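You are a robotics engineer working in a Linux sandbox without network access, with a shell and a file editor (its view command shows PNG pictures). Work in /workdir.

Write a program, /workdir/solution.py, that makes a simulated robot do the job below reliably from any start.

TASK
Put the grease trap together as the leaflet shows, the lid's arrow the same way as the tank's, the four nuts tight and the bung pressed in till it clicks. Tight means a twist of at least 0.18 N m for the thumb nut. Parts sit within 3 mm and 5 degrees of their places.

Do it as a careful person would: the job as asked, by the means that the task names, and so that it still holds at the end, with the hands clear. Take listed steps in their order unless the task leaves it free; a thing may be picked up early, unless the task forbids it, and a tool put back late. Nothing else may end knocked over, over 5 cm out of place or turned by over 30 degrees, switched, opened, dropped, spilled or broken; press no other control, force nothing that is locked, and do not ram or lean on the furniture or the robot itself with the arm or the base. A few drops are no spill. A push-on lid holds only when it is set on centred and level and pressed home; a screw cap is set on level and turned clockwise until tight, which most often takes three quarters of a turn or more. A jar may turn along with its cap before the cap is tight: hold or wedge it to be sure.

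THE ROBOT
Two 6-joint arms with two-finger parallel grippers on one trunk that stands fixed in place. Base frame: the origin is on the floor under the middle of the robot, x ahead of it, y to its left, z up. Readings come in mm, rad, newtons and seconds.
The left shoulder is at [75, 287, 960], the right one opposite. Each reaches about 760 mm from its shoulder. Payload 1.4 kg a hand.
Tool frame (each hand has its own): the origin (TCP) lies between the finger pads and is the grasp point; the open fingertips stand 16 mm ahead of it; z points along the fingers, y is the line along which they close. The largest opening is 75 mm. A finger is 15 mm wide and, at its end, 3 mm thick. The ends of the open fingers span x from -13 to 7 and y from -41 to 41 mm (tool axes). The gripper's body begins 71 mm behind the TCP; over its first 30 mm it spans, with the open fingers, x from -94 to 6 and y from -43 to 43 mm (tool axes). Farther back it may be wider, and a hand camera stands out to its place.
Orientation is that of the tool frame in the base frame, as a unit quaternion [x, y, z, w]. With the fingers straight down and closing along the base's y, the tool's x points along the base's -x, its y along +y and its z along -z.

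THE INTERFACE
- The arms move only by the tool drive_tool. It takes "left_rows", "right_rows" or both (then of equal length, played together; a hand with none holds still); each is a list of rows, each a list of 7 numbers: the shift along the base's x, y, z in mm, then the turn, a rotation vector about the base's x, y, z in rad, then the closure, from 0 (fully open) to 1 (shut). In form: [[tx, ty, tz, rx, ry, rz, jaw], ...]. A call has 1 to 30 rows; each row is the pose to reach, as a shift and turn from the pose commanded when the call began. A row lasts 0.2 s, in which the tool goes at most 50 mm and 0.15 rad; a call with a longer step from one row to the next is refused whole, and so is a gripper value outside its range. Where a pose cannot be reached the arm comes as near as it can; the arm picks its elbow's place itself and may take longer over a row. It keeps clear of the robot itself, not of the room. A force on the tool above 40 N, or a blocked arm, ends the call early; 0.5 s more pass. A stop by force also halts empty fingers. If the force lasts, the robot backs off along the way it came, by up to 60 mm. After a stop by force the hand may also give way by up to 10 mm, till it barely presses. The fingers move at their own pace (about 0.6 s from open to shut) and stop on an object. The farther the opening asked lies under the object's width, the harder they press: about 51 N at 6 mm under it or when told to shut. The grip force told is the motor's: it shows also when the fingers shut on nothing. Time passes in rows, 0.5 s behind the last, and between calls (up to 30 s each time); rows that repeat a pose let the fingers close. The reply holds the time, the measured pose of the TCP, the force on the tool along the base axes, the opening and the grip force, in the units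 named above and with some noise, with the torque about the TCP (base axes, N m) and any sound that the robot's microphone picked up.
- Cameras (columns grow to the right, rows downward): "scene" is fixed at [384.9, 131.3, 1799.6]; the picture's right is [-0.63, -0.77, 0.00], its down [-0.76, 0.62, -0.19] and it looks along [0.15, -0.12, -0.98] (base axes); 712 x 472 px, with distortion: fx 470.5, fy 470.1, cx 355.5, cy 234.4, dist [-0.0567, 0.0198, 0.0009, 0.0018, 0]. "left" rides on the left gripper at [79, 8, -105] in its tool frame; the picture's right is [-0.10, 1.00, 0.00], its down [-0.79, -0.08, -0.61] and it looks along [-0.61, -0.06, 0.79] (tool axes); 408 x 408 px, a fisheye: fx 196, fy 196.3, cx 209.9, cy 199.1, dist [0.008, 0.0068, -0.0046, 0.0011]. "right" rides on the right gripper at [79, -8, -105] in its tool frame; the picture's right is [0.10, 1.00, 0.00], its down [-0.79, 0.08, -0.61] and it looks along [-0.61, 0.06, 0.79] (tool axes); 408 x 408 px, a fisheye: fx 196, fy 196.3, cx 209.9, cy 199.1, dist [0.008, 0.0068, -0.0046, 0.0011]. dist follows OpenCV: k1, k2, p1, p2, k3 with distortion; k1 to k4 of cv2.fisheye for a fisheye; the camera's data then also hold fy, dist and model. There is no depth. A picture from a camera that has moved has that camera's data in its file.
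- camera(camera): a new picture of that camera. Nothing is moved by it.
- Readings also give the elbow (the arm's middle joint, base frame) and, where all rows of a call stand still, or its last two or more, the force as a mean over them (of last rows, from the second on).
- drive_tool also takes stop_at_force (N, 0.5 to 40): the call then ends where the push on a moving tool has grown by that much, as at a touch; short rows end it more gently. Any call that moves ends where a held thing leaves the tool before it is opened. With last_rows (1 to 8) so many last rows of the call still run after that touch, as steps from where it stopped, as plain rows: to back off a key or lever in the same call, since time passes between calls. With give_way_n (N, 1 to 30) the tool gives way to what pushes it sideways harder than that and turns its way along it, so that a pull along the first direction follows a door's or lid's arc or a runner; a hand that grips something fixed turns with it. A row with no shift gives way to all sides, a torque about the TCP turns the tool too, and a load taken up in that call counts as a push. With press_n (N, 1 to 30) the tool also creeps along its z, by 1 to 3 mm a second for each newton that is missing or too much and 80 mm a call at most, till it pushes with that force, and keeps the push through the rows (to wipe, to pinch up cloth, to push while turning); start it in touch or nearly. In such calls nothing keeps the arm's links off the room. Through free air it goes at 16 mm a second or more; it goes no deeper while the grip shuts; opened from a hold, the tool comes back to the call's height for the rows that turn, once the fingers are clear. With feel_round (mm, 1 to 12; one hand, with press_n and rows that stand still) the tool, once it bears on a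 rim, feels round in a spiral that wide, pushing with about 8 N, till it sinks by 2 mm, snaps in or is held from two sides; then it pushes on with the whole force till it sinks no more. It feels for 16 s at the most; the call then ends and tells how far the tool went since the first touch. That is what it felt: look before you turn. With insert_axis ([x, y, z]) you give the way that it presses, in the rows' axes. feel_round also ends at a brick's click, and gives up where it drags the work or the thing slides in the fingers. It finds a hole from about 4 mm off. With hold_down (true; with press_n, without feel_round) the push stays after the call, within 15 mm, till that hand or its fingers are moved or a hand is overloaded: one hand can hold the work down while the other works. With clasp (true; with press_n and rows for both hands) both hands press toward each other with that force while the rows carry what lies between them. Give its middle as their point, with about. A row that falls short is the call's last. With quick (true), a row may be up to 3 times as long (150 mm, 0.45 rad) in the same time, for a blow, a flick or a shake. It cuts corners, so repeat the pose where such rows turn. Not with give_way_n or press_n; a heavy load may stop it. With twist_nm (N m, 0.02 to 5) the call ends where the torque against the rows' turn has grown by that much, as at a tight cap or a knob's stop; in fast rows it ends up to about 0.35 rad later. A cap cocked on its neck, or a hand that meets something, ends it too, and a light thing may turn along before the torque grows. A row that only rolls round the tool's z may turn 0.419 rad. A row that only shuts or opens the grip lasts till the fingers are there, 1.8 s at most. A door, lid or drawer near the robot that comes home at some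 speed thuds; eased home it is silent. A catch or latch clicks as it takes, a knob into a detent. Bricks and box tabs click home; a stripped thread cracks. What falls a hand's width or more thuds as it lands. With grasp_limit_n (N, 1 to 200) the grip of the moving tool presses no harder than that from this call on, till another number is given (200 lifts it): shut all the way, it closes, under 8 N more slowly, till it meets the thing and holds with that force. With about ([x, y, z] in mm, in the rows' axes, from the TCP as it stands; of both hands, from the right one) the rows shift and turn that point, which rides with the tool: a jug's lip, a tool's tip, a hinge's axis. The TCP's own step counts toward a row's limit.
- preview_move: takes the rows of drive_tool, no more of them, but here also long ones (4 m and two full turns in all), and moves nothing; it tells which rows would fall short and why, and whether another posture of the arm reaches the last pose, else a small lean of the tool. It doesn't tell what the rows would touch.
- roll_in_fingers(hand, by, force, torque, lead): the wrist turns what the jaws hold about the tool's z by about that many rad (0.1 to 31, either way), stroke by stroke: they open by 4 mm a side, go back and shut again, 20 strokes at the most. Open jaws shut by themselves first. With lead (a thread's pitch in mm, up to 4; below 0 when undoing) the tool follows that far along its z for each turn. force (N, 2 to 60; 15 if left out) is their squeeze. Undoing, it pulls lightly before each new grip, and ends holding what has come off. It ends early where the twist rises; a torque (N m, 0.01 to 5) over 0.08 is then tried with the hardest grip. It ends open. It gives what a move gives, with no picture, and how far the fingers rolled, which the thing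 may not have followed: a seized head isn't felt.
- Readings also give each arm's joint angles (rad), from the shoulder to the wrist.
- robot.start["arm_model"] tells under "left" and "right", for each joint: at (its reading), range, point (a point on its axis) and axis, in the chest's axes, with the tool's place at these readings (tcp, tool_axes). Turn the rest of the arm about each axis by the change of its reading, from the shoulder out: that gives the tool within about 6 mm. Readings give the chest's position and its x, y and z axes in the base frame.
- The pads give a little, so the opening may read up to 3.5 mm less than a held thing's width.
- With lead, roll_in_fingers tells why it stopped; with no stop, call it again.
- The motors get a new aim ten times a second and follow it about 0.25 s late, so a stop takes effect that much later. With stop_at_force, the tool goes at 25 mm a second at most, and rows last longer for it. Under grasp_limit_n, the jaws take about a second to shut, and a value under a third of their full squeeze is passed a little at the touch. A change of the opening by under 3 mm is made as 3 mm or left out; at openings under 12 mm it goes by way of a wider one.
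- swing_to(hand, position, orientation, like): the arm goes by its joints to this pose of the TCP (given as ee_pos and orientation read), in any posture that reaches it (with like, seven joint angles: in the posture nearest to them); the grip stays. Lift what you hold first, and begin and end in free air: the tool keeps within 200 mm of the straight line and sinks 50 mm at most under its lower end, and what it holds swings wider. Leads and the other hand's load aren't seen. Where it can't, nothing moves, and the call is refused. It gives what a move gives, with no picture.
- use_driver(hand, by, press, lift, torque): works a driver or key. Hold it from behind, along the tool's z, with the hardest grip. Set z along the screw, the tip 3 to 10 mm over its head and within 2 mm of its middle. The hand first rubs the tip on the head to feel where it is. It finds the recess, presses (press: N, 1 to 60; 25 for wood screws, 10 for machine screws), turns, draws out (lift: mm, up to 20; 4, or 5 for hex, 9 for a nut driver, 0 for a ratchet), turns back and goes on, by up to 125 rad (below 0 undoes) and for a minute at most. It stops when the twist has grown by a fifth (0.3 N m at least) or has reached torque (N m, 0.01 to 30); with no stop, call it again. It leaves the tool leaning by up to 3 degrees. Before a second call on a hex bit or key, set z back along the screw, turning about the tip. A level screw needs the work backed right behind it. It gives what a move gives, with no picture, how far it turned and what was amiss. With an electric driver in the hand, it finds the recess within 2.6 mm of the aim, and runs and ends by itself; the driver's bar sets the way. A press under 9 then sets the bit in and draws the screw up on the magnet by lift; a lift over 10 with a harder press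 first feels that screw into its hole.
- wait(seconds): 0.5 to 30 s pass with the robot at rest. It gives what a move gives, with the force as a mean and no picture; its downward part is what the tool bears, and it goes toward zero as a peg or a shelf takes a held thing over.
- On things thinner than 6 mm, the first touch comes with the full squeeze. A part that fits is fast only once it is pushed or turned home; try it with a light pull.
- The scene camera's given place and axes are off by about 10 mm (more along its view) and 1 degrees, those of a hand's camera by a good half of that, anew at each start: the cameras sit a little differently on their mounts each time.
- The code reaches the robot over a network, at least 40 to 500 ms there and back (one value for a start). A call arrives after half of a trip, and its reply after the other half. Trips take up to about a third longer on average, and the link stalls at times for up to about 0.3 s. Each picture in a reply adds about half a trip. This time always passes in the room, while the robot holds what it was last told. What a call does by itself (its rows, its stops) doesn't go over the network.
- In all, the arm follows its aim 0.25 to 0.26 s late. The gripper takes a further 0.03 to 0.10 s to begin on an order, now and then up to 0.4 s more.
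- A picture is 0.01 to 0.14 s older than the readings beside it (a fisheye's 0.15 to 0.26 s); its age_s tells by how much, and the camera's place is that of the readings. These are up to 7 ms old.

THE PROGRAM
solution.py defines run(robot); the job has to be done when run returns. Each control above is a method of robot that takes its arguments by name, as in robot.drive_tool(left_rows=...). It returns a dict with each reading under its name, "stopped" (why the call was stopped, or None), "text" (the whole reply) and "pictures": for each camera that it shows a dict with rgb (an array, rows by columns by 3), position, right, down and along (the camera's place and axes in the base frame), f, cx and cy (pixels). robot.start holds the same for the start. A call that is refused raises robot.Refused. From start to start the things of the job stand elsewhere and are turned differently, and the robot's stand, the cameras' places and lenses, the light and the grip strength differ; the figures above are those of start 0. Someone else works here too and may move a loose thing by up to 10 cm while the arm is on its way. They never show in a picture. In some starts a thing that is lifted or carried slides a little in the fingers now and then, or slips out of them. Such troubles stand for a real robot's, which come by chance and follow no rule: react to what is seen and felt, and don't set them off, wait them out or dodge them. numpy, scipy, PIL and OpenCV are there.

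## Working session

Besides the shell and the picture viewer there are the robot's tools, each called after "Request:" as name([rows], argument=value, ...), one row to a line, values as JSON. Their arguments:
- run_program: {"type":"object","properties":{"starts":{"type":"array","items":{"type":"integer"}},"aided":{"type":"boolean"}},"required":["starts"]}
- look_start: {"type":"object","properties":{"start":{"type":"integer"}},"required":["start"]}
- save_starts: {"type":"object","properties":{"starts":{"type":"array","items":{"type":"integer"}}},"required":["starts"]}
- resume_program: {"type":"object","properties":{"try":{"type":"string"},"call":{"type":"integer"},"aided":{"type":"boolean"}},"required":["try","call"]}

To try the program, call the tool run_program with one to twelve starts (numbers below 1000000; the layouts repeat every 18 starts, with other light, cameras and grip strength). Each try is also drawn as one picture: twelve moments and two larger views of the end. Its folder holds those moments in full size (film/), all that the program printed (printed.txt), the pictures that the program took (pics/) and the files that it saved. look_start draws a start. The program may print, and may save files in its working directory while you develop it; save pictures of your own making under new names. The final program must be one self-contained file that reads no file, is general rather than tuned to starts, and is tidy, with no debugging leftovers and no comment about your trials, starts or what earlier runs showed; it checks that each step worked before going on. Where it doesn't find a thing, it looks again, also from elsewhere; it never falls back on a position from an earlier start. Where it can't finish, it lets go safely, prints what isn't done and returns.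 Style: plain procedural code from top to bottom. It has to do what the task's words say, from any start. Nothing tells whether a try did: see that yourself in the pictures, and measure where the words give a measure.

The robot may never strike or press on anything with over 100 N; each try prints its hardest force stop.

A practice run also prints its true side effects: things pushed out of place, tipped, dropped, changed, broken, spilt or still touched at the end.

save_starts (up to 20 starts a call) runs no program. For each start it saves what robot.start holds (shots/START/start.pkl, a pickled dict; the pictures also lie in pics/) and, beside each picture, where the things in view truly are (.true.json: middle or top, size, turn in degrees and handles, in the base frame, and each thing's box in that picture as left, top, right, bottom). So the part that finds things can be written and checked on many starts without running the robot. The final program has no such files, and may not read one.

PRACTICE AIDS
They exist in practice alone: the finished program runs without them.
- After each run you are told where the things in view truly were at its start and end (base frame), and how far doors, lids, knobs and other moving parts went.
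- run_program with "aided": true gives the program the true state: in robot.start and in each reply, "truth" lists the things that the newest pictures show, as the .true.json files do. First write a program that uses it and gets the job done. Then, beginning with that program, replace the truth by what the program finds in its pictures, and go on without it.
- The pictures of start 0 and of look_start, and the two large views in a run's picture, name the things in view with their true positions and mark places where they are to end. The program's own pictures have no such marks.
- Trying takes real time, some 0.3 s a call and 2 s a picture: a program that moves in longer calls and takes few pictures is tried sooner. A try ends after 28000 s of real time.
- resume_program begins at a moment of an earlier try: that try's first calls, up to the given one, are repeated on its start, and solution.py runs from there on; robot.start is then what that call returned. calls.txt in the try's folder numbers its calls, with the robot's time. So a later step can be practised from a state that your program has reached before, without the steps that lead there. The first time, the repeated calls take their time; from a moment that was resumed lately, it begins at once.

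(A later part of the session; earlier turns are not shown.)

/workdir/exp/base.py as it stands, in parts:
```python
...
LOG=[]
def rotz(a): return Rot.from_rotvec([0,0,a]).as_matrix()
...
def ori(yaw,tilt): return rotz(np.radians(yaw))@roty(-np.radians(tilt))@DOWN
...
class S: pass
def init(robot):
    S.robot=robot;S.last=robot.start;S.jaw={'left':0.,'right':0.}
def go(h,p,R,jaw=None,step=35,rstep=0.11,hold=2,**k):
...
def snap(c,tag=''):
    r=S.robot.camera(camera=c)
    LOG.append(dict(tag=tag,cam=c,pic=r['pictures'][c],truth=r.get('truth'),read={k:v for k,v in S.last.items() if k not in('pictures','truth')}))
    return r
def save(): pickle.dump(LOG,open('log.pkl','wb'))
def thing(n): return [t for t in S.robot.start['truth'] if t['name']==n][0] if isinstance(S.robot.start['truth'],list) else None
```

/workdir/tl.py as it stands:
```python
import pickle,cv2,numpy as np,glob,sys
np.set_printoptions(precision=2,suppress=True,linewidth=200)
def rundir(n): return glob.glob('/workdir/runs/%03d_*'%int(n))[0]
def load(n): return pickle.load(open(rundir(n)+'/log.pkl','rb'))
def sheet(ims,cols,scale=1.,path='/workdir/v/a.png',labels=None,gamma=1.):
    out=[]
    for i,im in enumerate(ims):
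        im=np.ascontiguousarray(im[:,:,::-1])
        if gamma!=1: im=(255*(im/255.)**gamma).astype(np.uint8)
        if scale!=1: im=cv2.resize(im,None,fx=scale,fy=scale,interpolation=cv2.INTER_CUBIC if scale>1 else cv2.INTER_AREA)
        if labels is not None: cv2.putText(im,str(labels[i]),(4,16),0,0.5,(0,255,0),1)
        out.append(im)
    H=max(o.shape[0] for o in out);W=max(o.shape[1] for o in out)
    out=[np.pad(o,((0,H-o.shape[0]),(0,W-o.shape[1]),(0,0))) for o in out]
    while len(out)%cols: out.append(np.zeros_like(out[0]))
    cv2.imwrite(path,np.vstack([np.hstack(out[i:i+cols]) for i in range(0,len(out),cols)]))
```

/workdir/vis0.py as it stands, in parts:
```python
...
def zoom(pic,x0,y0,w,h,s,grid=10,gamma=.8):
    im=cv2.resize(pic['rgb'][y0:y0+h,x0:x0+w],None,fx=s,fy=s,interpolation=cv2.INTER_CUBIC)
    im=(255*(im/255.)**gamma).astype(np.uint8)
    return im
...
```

Request:
resume_program(try="005_start11", call=67, aided=true)

```text
start 11: the program ran to its end; ended at 93 s after 8 calls; force stops 0; side effects: gt tank is still touched; picture: runs/006_start11/film.png
truly, at the start (base frame, mm): grease trap tank middle [445.0, -15.0, 818.0], turned -87.0 degrees; perforated screen middle [486.0, -303.0, 797.0], turned -87.0 degrees; arched baffle middle [480.0, -204.0, 798.0], turned -87.0 degrees; low weir middle [483.0, -254.0, 788.0], turned -87.0 degrees; crumb strainer middle [341.0, -237.0, 798.0], turned 3.0 degrees; outlet pipe middle [347.0, -346.0, 792.0], turned -87.0 degrees; trap lid middle [388.0, 244.0, 768.0], turned 3.0 degrees; thumb nut middle [291.0, 101.0, 761.0], turned -87.0 degrees; thumb nut middle [295.0, 41.0, 761.0], turned -87.0 degrees; thumb nut middle [298.0, -19.0, 761.0], turned -87.0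 degrees; thumb nut middle [302.0, -79.0, 761.0], turned -87.0 degrees; inspection bung middle [305.0, -139.0, 765.0], turned -87.0 degrees; white parts board middle [403.0, -18.0, 754.0], turned -87.0 degrees
truly, at the end (base frame, mm): grease trap tank middle [445.0, -15.0, 818.0], turned -87.0 degrees; perforated screen middle [486.0, -303.0, 797.0], turned -87.0 degrees; arched baffle middle [480.0, -204.0, 798.0], turned -87.0 degrees; low weir middle [483.0, -254.0, 788.0], turned -87.0 degrees; crumb strainer middle [348.0, -267.0, 798.0], turned 4.0 degrees; outlet pipe middle [347.0, -346.0, 792.0], turned -87.0 degrees; trap lid middle [388.0, 244.0, 768.0], turned 3.0 degrees; thumb nut middle [291.0, 101.0, 761.0], turned -87.0 degrees; thumb nut middle [295.0, 41.0, 761.0], turned -87.0 degrees; thumb nut middle [298.0, -19.0, 761.0], turned -87.0 degrees; thumb nut middle [301.0, -79.0, 761.0], turned -87.0 degrees; inspection bung middle [305.0, -139.0, 765.0], turned -87.0 degrees; white parts board middle [403.0, -18.0, 754.0], turned -87.0 degrees; tart middle [516.0, 433.0, 754.0], turned 147.0 degrees; grease trap leaflet middle [767.0, 1.0, 873.0], turned -97.0 degrees; tart middle [600.0, 432.0, 754.0], turned -99.0 degrees
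taken
[405.4, -18.4, 839.0] [6.6, 1.6, -0.5] [0.02, 0.18, 0.05] None
[[445.0, -15.0, 818.0], [403.0, -18.0, 754.0]]
[403.6, -18.2, 842.6] [9.7, 0.3, -1.6] [0.01, 0.22, 0.12] None
[[445.0, -15.0, 818.0], [403.0, -18.0, 754.0]]
[400.0, -16.7, 849.1] [11.6, 0.7, -0.4] [0.05, 0.23, 0.14] None
[[445.0, -15.0, 818.0], [403.0, -18.0, 754.0]]
[390.8, -11.8, 856.7] [13.0, 0.2, 1.4] [0.05, 0.17, 0.1] None
[[445.0, -15.0, 818.0], [403.0, -18.0, 754.0]]
```

```bash
cd /workdir; cat > exp/e4.py <<'EOF'
def run(robot):
    init(robot)
    c=np.array([445,-15,752.]);a=-87
    B=rotz(np.radians(a))
    def W(u,v,z): return c+B@[u,v,z]
    h='right'
    go(h,W(114,0,170),ori(a+90,10),jaw=0.)
    go(h,W(114,0,110),ori(a+90,10))
    snap(h)
    r=robot.drive_tool(right_rows=[[0,0,0,0,0,0,1]]);print(r['right_opening'],r['right_finger_force'])
    for i in range(5):
        r=robot.drive_tool(right_rows=[[0,0,3.*k,0,0,0,1] for k in range(1,5)]+[[0,0,12,0,0,0,1]]*2)
        print(r['right_ee_pos'],r['right_contact_force'],r['right_wrist_torque'],r['right_opening'],r['stopped'])
        r=robot.camera(camera='right');print([(t['centre'],t['tilt']) for t in r['truth'] if 'tank' in t['name'] or 'board' in t['name']])
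EOF
cat exp/base.py exp/kin2.py exp/e4.py > solution.py
```

```text
(no output)
```

Request:
resume_program(try="005_start11", call=61, aided=true)

```text
start 11: the program ran to its end; ended at 90 s after 14 calls; force stops 0; side effects: gt tank is still touched; picture: runs/007_start11/film.png
truly, at the start (base frame, mm): grease trap tank middle [445.0, -15.0, 818.0], turned -87.0 degrees; perforated screen middle [486.0, -303.0, 797.0], turned -87.0 degrees; arched baffle middle [480.0, -204.0, 798.0], turned -87.0 degrees; low weir middle [483.0, -254.0, 788.0], turned -87.0 degrees; crumb strainer middle [341.0, -237.0, 798.0], turned 3.0 degrees; outlet pipe middle [347.0, -346.0, 792.0], turned -87.0 degrees; trap lid middle [388.0, 244.0, 768.0], turned 3.0 degrees; thumb nut middle [291.0, 101.0, 761.0], turned -87.0 degrees; thumb nut middle [295.0, 41.0, 761.0], turned -87.0 degrees; thumb nut middle [298.0, -19.0, 761.0], turned -87.0 degrees; thumb nut middle [302.0, -79.0, 761.0], turned -87.0 degrees; inspection bung middle [305.0, -139.0, 765.0], turned -87.0 degrees; white parts board middle [403.0, -18.0, 754.0], turned -87.0 degrees
truly, at the end (base frame, mm): grease trap tank middle [443.0, -12.0, 824.0], turned -88.0 degrees; perforated screen middle [486.0, -303.0, 797.0], turned -87.0 degrees; arched baffle middle [480.0, -204.0, 798.0], turned -87.0 degrees; low weir middle [483.0, -254.0, 788.0], turned -87.0 degrees; crumb strainer middle [348.0, -267.0, 798.0], turned 4.0 degrees; outlet pipe middle [347.0, -346.0, 792.0], turned -87.0 degrees; trap lid middle [388.0, 244.0, 768.0], turned 3.0 degrees; thumb nut middle [291.0, 101.0, 761.0], turned -87.0 degrees; thumb nut middle [295.0, 41.0, 761.0], turned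 -87.0 degrees; thumb nut middle [298.0, -19.0, 761.0], turned -87.0 degrees; thumb nut middle [302.0, -79.0, 761.0], turned -87.0 degrees; inspection bung middle [305.0, -139.0, 765.0], turned -87.0 degrees; white parts board middle [403.0, -18.0, 754.0], turned -87.0 degrees; tart middle [516.0, 433.0, 754.0], turned 147.0 degrees; grease trap leaflet middle [767.0, 1.0, 873.0], turned -97.0 degrees; tart middle [600.0, 432.0, 754.0], turned -99.0 degrees
go right [ 450.97 -128.84  922.  ] err [-0.27  5.04  1.2 ] [0.48 0.26 0.61] F [-4.2, -1.4, -1.5] stop None pics [] t 74.8
go right [ 450.97 -128.84  862.  ] err [1.83 2.34 6.1 ] [ 0.19 -0.21  0.12] F [-0.3, 0.1, 2.2] stop None pics [] t 76.4
15.1 56.4
[452.6, -129.6, 867.7] [-4.4, -2.5, -3.0] [0.53, -0.22, 0.26] 15.1 None
[([445.0, -15.0, 818.0], 0), ([403.0, -18.0, 754.0], 0)]
[451.6, -129.1, 869.2] [-5.2, -4.4, -8.9] [0.6, -0.34, 0.26] 15.1 None
[([445.0, -15.0, 818.0], 0), ([403.0, -18.0, 754.0], 0)]
[450.4, -128.3, 872.9] [-5.8, -3.1, -11.0] [0.41, -0.25, 0.2] 15.0 None
[([445.0, -14.0, 820.0], 1), ([403.0, -18.0, 754.0], 0)]
[448.5, -127.5, 877.9] [-4.6, -1.6, -13.9] [0.16, -0.2, 0.08] 15.0 None
[([443.0, -13.0, 822.0], 2), ([403.0, -18.0, 754.0], 0)]
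[447.3, -125.8, 882.7] [-5.5, -0.5, -15.5] [-0.11, -0.12, 0.05] 15.0 None
[([443.0, -12.0, 824.0], 3), ([403.0, -18.0, 754.0], 0)]
```

```bash
cd /workdir; cat > exp/e4.py <<'EOF'
def run(robot):
    init(robot)
    b=thing('grease trap tank');a=b['yaw'];c=np.array(b['centre'][:2]+[752.])
    B=rotz(np.radians(a))
    def W(u,v,z): return c+B@[u,v,z]
    h='right'
    def tell(r):
        print(np.linalg.inv(B)@(np.array(r[h+'_ee_pos'])-c),r[h+'_contact_force'],r[h+'_wrist_torque'],r['stopped'])
        r=snap(h);print([(t['centre'],t['yaw'],t['tilt']) for t in r['truth'] if 'tank' in t['name'] or 'board' in t['name']])
    go(h,W(200,-230,160),ori(a+90,40),jaw=1.)
    go(h,W(250,-215,30),ori(a+90,42))
    go(h,W(250,-215,-6),ori(a+90,42),stop_at_force=6);tell(S.last)
    for i in range(6):
        d=B@[0,25,0]
        r=robot.drive_tool(right_rows=[[*map(float,d*min(k,4)/4),0,0,0,1] for k in range(1,7)]);tell(r);S.last=r
    r=robot.drive_tool(right_rows=[[*map(float,B@[0,-30*k,0]),0,0,0,1] for k in range(1,6)]);S.last=r
    go(h,W(200,-230,160),ori(a+90,40))
    go(h,W(90,-160,120),ori(a+90,55))
    go(h,W(90,-95,70),ori(a+90,55));tell(S.last)
    for i in range(8):
        d=B@[0,25,0]
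        r=robot.drive_tool(right_rows=[[*map(float,d*min(k,4)/4),0,0,0,1] for k in range(1,7)]);tell(r);S.last=r
    r=robot.drive_tool(right_rows=[[*map(float,B@[0,-30*k,0]),0,0,0,1] for k in range(1,7)]);S.last=r
    save()
EOF
cat exp/base.py exp/kin2.py exp/e4.py > solution.py
```

```text
(no output)
```

Request:
run_program(starts=[6], aided=true)

```text
start 6: the program ran to its end; ended at 52 s after 38 calls; force stops 5, the hardest at 41 N; side effects: none; picture: runs/008_start6/film.png
truly, at the start (base frame, mm): grease trap tank middle [584.0, -67.0, 818.0], turned -95.0 degrees; perforated screen middle [583.0, -358.0, 797.0], turned -95.0 degrees; arched baffle middle [592.0, -258.0, 798.0], turned -95.0 degrees; low weir middle [588.0, -308.0, 788.0], turned -95.0 degrees; crumb strainer middle [449.0, -271.0, 798.0], turned -5.0 degrees; outlet pipe middle [440.0, -381.0, 792.0], turned -95.0 degrees; trap lid middle [564.0, 198.0, 768.0], turned -5.0 degrees; thumb nut middle [448.0, 70.0, 761.0], turned -95.0 degrees; thumb nut middle [443.0, 10.0, 761.0], turned -95.0 degrees; thumb nut middle [438.0, -50.0, 761.0], turned -95.0 degrees; thumb nut middle [433.0, -109.0, 761.0], turned -95.0 degrees; inspection bung middle [428.0, -169.0, 765.0], turned -95.0 degrees; white parts board middle [542.0, -63.0, 754.0], turned -95.0 degrees
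truly, at the end (base frame, mm): grease trap tank middle [634.0, -72.0, 818.0], turned -70.0 degrees; perforated screen middle [584.0, -358.0, 797.0], turned -95.0 degrees; arched baffle middle [592.0, -258.0, 798.0], turned -95.0 degrees; low weir middle [588.0, -308.0, 788.0], turned -95.0 degrees; crumb strainer middle [460.0, -271.0, 798.0], turned -2.0 degrees; outlet pipe middle [441.0, -381.0, 792.0], turned -95.0 degrees; trap lid middle [565.0, 198.0, 768.0], turned -5.0 degrees; thumb nut middle [449.0, 70.0, 761.0], turned -95.0 degrees; thumb nut middle [444.0, 10.0, 761.0], turned -95.0 degrees; thumb nut middle [439.0, -50.0, 761.0], turned -95.0 degrees; thumb nut middle [433.0, -109.0, 761.0], turned -95.0 degrees; inspection bung middle [428.0, -169.0, 765.0], turned -95.0 degrees; white parts board middle [543.0, -63.0, 754.0], turned -95.0 degrees
ter the stop); the commanded pose is now the measured one
[([584.0, -67.0, 818.0], -95.0, 0), ([542.0, -63.0, 754.0], -95.0, 0)]
[ 251.7 -193.2   13.5] [-10.3, 0.6, 10.9] [0.13, -0.82, 0.02] None
[([584.0, -67.0, 818.0], -95.0, 0), ([542.0, -63.0, 754.0], -95.0, 0)]
go right [ 337.44 -246.19  912.  ] err [-0.54 -1.11 -0.9 ] [-0.24 -0.27 -0.08] F [0.1, -1.3, -1.5] stop None pics [] t 25.6
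go right [ 416.76 -142.71  872.  ] err [-4.06 -3.19  2.2 ] [ 0.12 -0.24  0.28] F [-1.1, -2.3, 0.9] stop None pics [] t 27.6
go right [ 481.52 -148.38  822.  ] err [-2.82  4.48  4.3 ] [-0.04 -0.59 -0.18] F [0.2, -0.7, -0.5] stop stopped in row 5 (right hand): the force on the tool passed its limit at 40 N (the readings are from after the stop); the commanded pose is now the measured one pics [] t 29.4
[ 85.78 -98.2   74.3 ] [0.2, -0.7, -0.5] [-0.02, 0.0, -0.01] stopped in row 5 (right hand): the force on the tool passed its limit at 40 N (the readings are from after the stop); the commanded pose is now the measured one
[([584.0, -67.0, 818.0], -95.0, 0), ([542.0, -63.0, 754.0], -95.0, 0)]
[ 88.55 -96.55  69.8 ] [-19.7, -2.6, 10.7] [0.21, -1.05, 0.07] None
[([585.0, -67.0, 818.0], -94.0, 0), ([542.0, -63.0, 754.0], -95.0, 0)]
[ 88.84 -97.53  68.7 ] [0.0, 0.5, 0.1] [-0.03, 0.05, 0.0] stopped in row 3 (right hand): the force on the tool passed its limit at 40 N (the readings are from after the stop); the commanded pose is now the measured one
[([587.0, -68.0, 818.0], -94.0, 0), ([542.0, -63.0, 754.0], -95.0, 0)]
[ 93.19 -97.95  67.  ] [-23.2, -2.9, 13.5] [0.34, -1.29, 0.21] None
[([587.0, -68.0, 818.0], -94.0, 0), ([542.0, -63.0, 754.0], -95.0, 0)]
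[100.82 -65.86  66.5 ] [-17.4, -4.7, 8.9] [0.42, -1.0, 0.28] None
[([607.0, -68.0, 818.0], -85.0, 0), ([543.0, -63.0, 754.0], -95.0, 0)]
[103.77 -68.52  66.7 ] [0.0, 1.3, 0.6] [-0.06, 0.04, -0.04] stopped in row 3 (right hand): the force on the tool passed its limit at 40 N (the readings are from after the stop); the commanded pose is now the measured one
[([607.0, -68.0, 818.0], -84.0, 0), ([543.0, -63.0, 754.0], -95.0, 0)]
[106.32 -69.    66.8 ] [-19.0, -3.2, 11.3] [0.41, -1.18, 0.36] None
[([607.0, -68.0, 818.0], -84.0, 0), ([543.0, -63.0, 754.0], -95.0, 0)]
[111.4  -31.81  71.  ] [-13.8, -4.5, 7.8] [0.39, -0.82, 0.29] None
[([629.0, -70.0, 819.0], -78.0, 8), ([543.0, -63.0, 754.0], -95.0, 0)]
[117.48  -6.08  71.8 ] [-11.9, -2.8, 7.0] [0.32, -0.56, 0.21] None
[([643.0, -73.0, 819.0], -71.0, 8), ([543.0, -63.0, 754.0], -95.0, 0)]
```

```bash
cd /workdir
cat > exp/e5.py <<'EOF'
def run(robot):
    init(robot)
    h='left'
    def look(c,t,hh='right'):
        f=np.array(t,float)-c;f/=np.linalg.norm(f)
        R=ori(np.degrees(np.arctan2(f[1],f[0])),np.degrees(np.arccos(-f[2]))-12)
        go(hh,np.array(c)-R@[79,-8,-105],R);snap(hh,'grip');LOG[-1]['read']=dict(LOG[-1]['read'])
    go('right',[300,-300,1050],ori(0,10))
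    go('left',[400,90,1080],ori(0,0))
    look([380,-200,1150],[400,90,1150])
    look([330,-190,1100],[400,90,1150])
    go('left',[400,130,1080],ori(-85,10))
    look([400,-190,1120],[400,130,1150])
    go('left',[400,110,1080],ori(60,10))
    look([380,-200,1120],[400,110,1150])
    snap('scene')
    go('left',[300,300,1050],ori(0,10))
    b=thing('grease trap tank');a=b['yaw'];c=np.array(b['centre'][:2]+[752.])
    B=rotz(np.radians(a))
    def W(u,v,z): return c+B@[u,v,z]
    h='right'
    for u,v,z,y,t in [(100,-40,230,100,25),(80,0,170,100,35),(60,-10,160,135,35),(20,-10,160,150,40),(150,-60,160,120,35),(230,0,130,90,35),(260,20,130,125,30),(200,20,130,55,30),(230,-60,130,90,25),(200,-60,130,160,25),(330,-60,130,110,20),(330,-70,120,60,20),(300,-110,200,90,20)]:
        go(h,W(u,v,z),ori(a+y,t));snap(h,'view')
    for j in (0.35,0.7,0.):
        go(h,W(300,-110,200),ori(a+90,20),jaw=j,hold=5);snap(h,'jaw')
    go(h,W(300,-200,250),ori(a+90,20))
    h='left'
    for u,v,z,y,t in [(-260,-40,150,90,20),(-260,-30,90,90,30),(-230,-40,90,45,30),(-250,-60,60,90,45),(-125,-147,150,60,35),(-125,-130,60,60,40),(-125,-147,160,60,35),(-90,-30,190,60,40),(-60,0,160,45,45),(-100,20,160,60,50)]:
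        go(h,W(u,v,z),ori(a+y,t));snap(h,'view')
    save()
EOF
cat exp/base.py exp/kin2.py exp/e5.py > solution.py
```

```text
(no output)
```

Request:
run_program(starts=[5], aided=true)

```text
start 5: the program ran to its end; ended at 79 s after 67 calls; force stops 0; side effects: none; picture: runs/009_start5/film.png
truly, at the start (base frame, mm): grease trap tank middle [561.0, -44.0, 818.0], turned -90.0 degrees; perforated screen middle [585.0, -334.0, 797.0], turned -90.0 degrees; arched baffle middle [585.0, -234.0, 798.0], turned -90.0 degrees; low weir middle [585.0, -284.0, 788.0], turned -90.0 degrees; crumb strainer middle [444.0, -259.0, 798.0], turned 0.0 degrees; outlet pipe middle [444.0, -369.0, 792.0], turned -90.0 degrees; trap lid middle [519.0, 218.0, 768.0], turned 0.0 degrees; thumb nut middle [414.0, 81.0, 761.0], turned -90.0 degrees; thumb nut middle [414.0, 21.0, 761.0], turned -90.0 degrees; thumb nut middle [414.0, -39.0, 761.0], turned -90.0 degrees; thumb nut middle [414.0, -99.0, 761.0], turned -90.0 degrees; inspection bung middle [414.0, -159.0, 765.0], turned -90.0 degrees; white parts board middle [519.0, -44.0, 754.0], turned -90.0 degrees
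truly, at the end (base frame, mm): grease trap tank middle [561.0, -44.0, 818.0], turned -90.0 degrees; perforated screen middle [585.0, -334.0, 797.0], turned -90.0 degrees; arched baffle middle [585.0, -234.0, 798.0], turned -90.0 degrees; low weir middle [585.0, -284.0, 788.0], turned -90.0 degrees; crumb strainer middle [444.0, -259.0, 798.0], turned 0.0 degrees; outlet pipe middle [444.0, -369.0, 792.0], turned -90.0 degrees; trap lid middle [519.0, 218.0, 768.0], turned 0.0 degrees; thumb nut middle [414.0, 81.0, 761.0], turned -90.0 degrees; thumb nut middle [414.0, 21.0, 761.0], turned -90.0 degrees; thumb nut middle [414.0, -39.0, 761.0], turned -90.0 degrees; thumb nut middle [414.0, -99.0, 761.0], turned -90.0 degrees; inspection bung middle [414.0, -159.0, 765.0], turned -90.0 degrees; white parts board middle [519.0, -44.0, 754.0], turned -90.0 degrees; grease trap leaflet middle [842.0, -166.0, 873.0], turned -110.0 degrees; tart middle [666.0, 383.0, 754.0], turned 147.0 degrees; tart middle [750.0, 383.0, 754.0], turned -99.0 degrees
top None pics [] t 28.4
go right [ 561. -274.  882.] err [-3.2  1.7  5.4] [-0.29 -0.17 -0.21] F [-3.0, 0.3, 0.2] stop None pics [] t 30.8
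go right [ 581. -304.  882.] err [ 3.5 -1.1  2.1] [-0.1  -0.84 -0.91] F [-4.2, 1.0, -0.9] stop None pics [] t 33.1
go right [ 581. -244.  882.] err [ 0.8 -4.4  1.4] [ 0.81 -0.63  0.32] F [-4.5, -1.6, -0.3] stop None pics [] t 36.4
go right [ 501. -274.  882.] err [-0.1  4.8 -9.9] [-0.48  0.87 -0.46] F [2.2, 0.7, -0.5] stop None pics [] t 38.8
go right [ 501. -244.  882.] err [-0.7 -1.9  7.6] [ 0.45 -0.52  0.14] F [0.7, 0.0, 0.6] stop None pics [] t 42.3
go right [ 501. -374.  882.] err [-1.   1.9  0.2] [0.57 0.18 1.17] F [-3.4, 0.6, -0.1] stop None pics [] t 45.2
go right [ 491. -374.  872.] err [ 2.3 -4.1 -6.2] [ 0.18  0.38 -0.48] F [3.6, -0.2, -0.4] stop None pics [] t 48.2
go right [ 451. -344.  952.] err [-1.7 -0.8 -4.2] [-0.35  0.55 -1.34] F [0.0, -0.3, -1.8] stop None pics [] t 50.3
go right [ 451. -344.  952.] err [0.3 0.3 0. ] [-0.09 -0.15 -0.13] F [-0.7, 0.0, -1.3] stop None pics [] t 52.2
go right [ 451. -344.  952.] err [0.2 1.1 0.8] [ 0.32 -0.04  0.17] F [-0.4, 0.1, -2.0] stop None pics [] t 54.1
go right [ 451. -344.  952.] err [-0.1  0.9  0.9] [ 0.15 -0.04  0.49] F [-1.1, -0.8, -1.8] stop None pics [] t 56.1
go right [ 361. -344. 1002.] err [ 6.8 -1.7  6.9] [-0.38 -1.2   0.17] F [2.6, 0.6, 1.2] stop None pics [] t 57.8
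go left [521. 216. 902.] err [-3.6  3.   3.4] [-0.62 -0.85 -0.46] F [-3.5, 1.5, -0.4] stop None pics [] t 60.4
go left [531. 216. 842.] err [ 7.2 -3.3  4.2] [-0.05 -0.74 -0.25] F [-0.3, 0.6, 1.3] stop None pics [] t 61.9
go left [521. 186. 842.] err [-2.   0.8 -2.3] [ 1.16 -0.47  1.2 ] F [-2.8, 0.1, -0.1] stop None pics [] t 64.6
go left [501. 206. 812.] err [-1.8  0.8 -9.3] [-0.39  1.46 -1.15] F [3.0, -1.2, -1.3] stop None pics [] t 67.4
go left [414.  81. 902.] err [-0.5  1.1 -3.4] [ 0.03 -0.34  1.14] F [0.9, 1.6, -1.5] stop None pics [] t 69.7
go left [431.  81. 812.] err [ 1.9 -4.5 15.7] [-0.74 -1.18 -0.38] F [0.6, -1.6, 1.5] stop None pics [] t 71.4
go left [414.  81. 912.] err [ -2.8   6.4 -14.2] [ 0.37  0.77 -0.59] F [0.3, 0.3, -1.0] stop None pics [] t 73.1
go left [531.  46. 942.] err [ 1.5 -5.9 12.2] [-0.61 -0.87  0.53] F [-4.2, 1.8, -0.7] stop None pics [] t 75.1
go left [561.  16. 912.] err [-3.4  1.9 -0.6] [0.56 0.91 0.01] F [-3.6, 2.8, -0.3] stop None pics [] t 76.8
go left [581.  56. 912.] err [  2.9  -2.9 -12.2] [ 0.67  0.62 -1.25] F [2.2, -1.2, -0.8] stop None pics [] t 78.5
```

```bash
cd /workdir; python3 -c "
from tl import *;from vis0 import *
L=load(9)
sheet([zoom(l['pic'],80,0,260,260,2,gamma=.55)[::-1,::-1] for l in L[:4]],4)
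sheet([l['pic']['rgb'][:260] for l in L[5:18]+L[21:]],5,1,'v/b.png',labels=list(range(5,18))+list(range(21,40)),gamma=.8)
"
```

```text
(no output)
```

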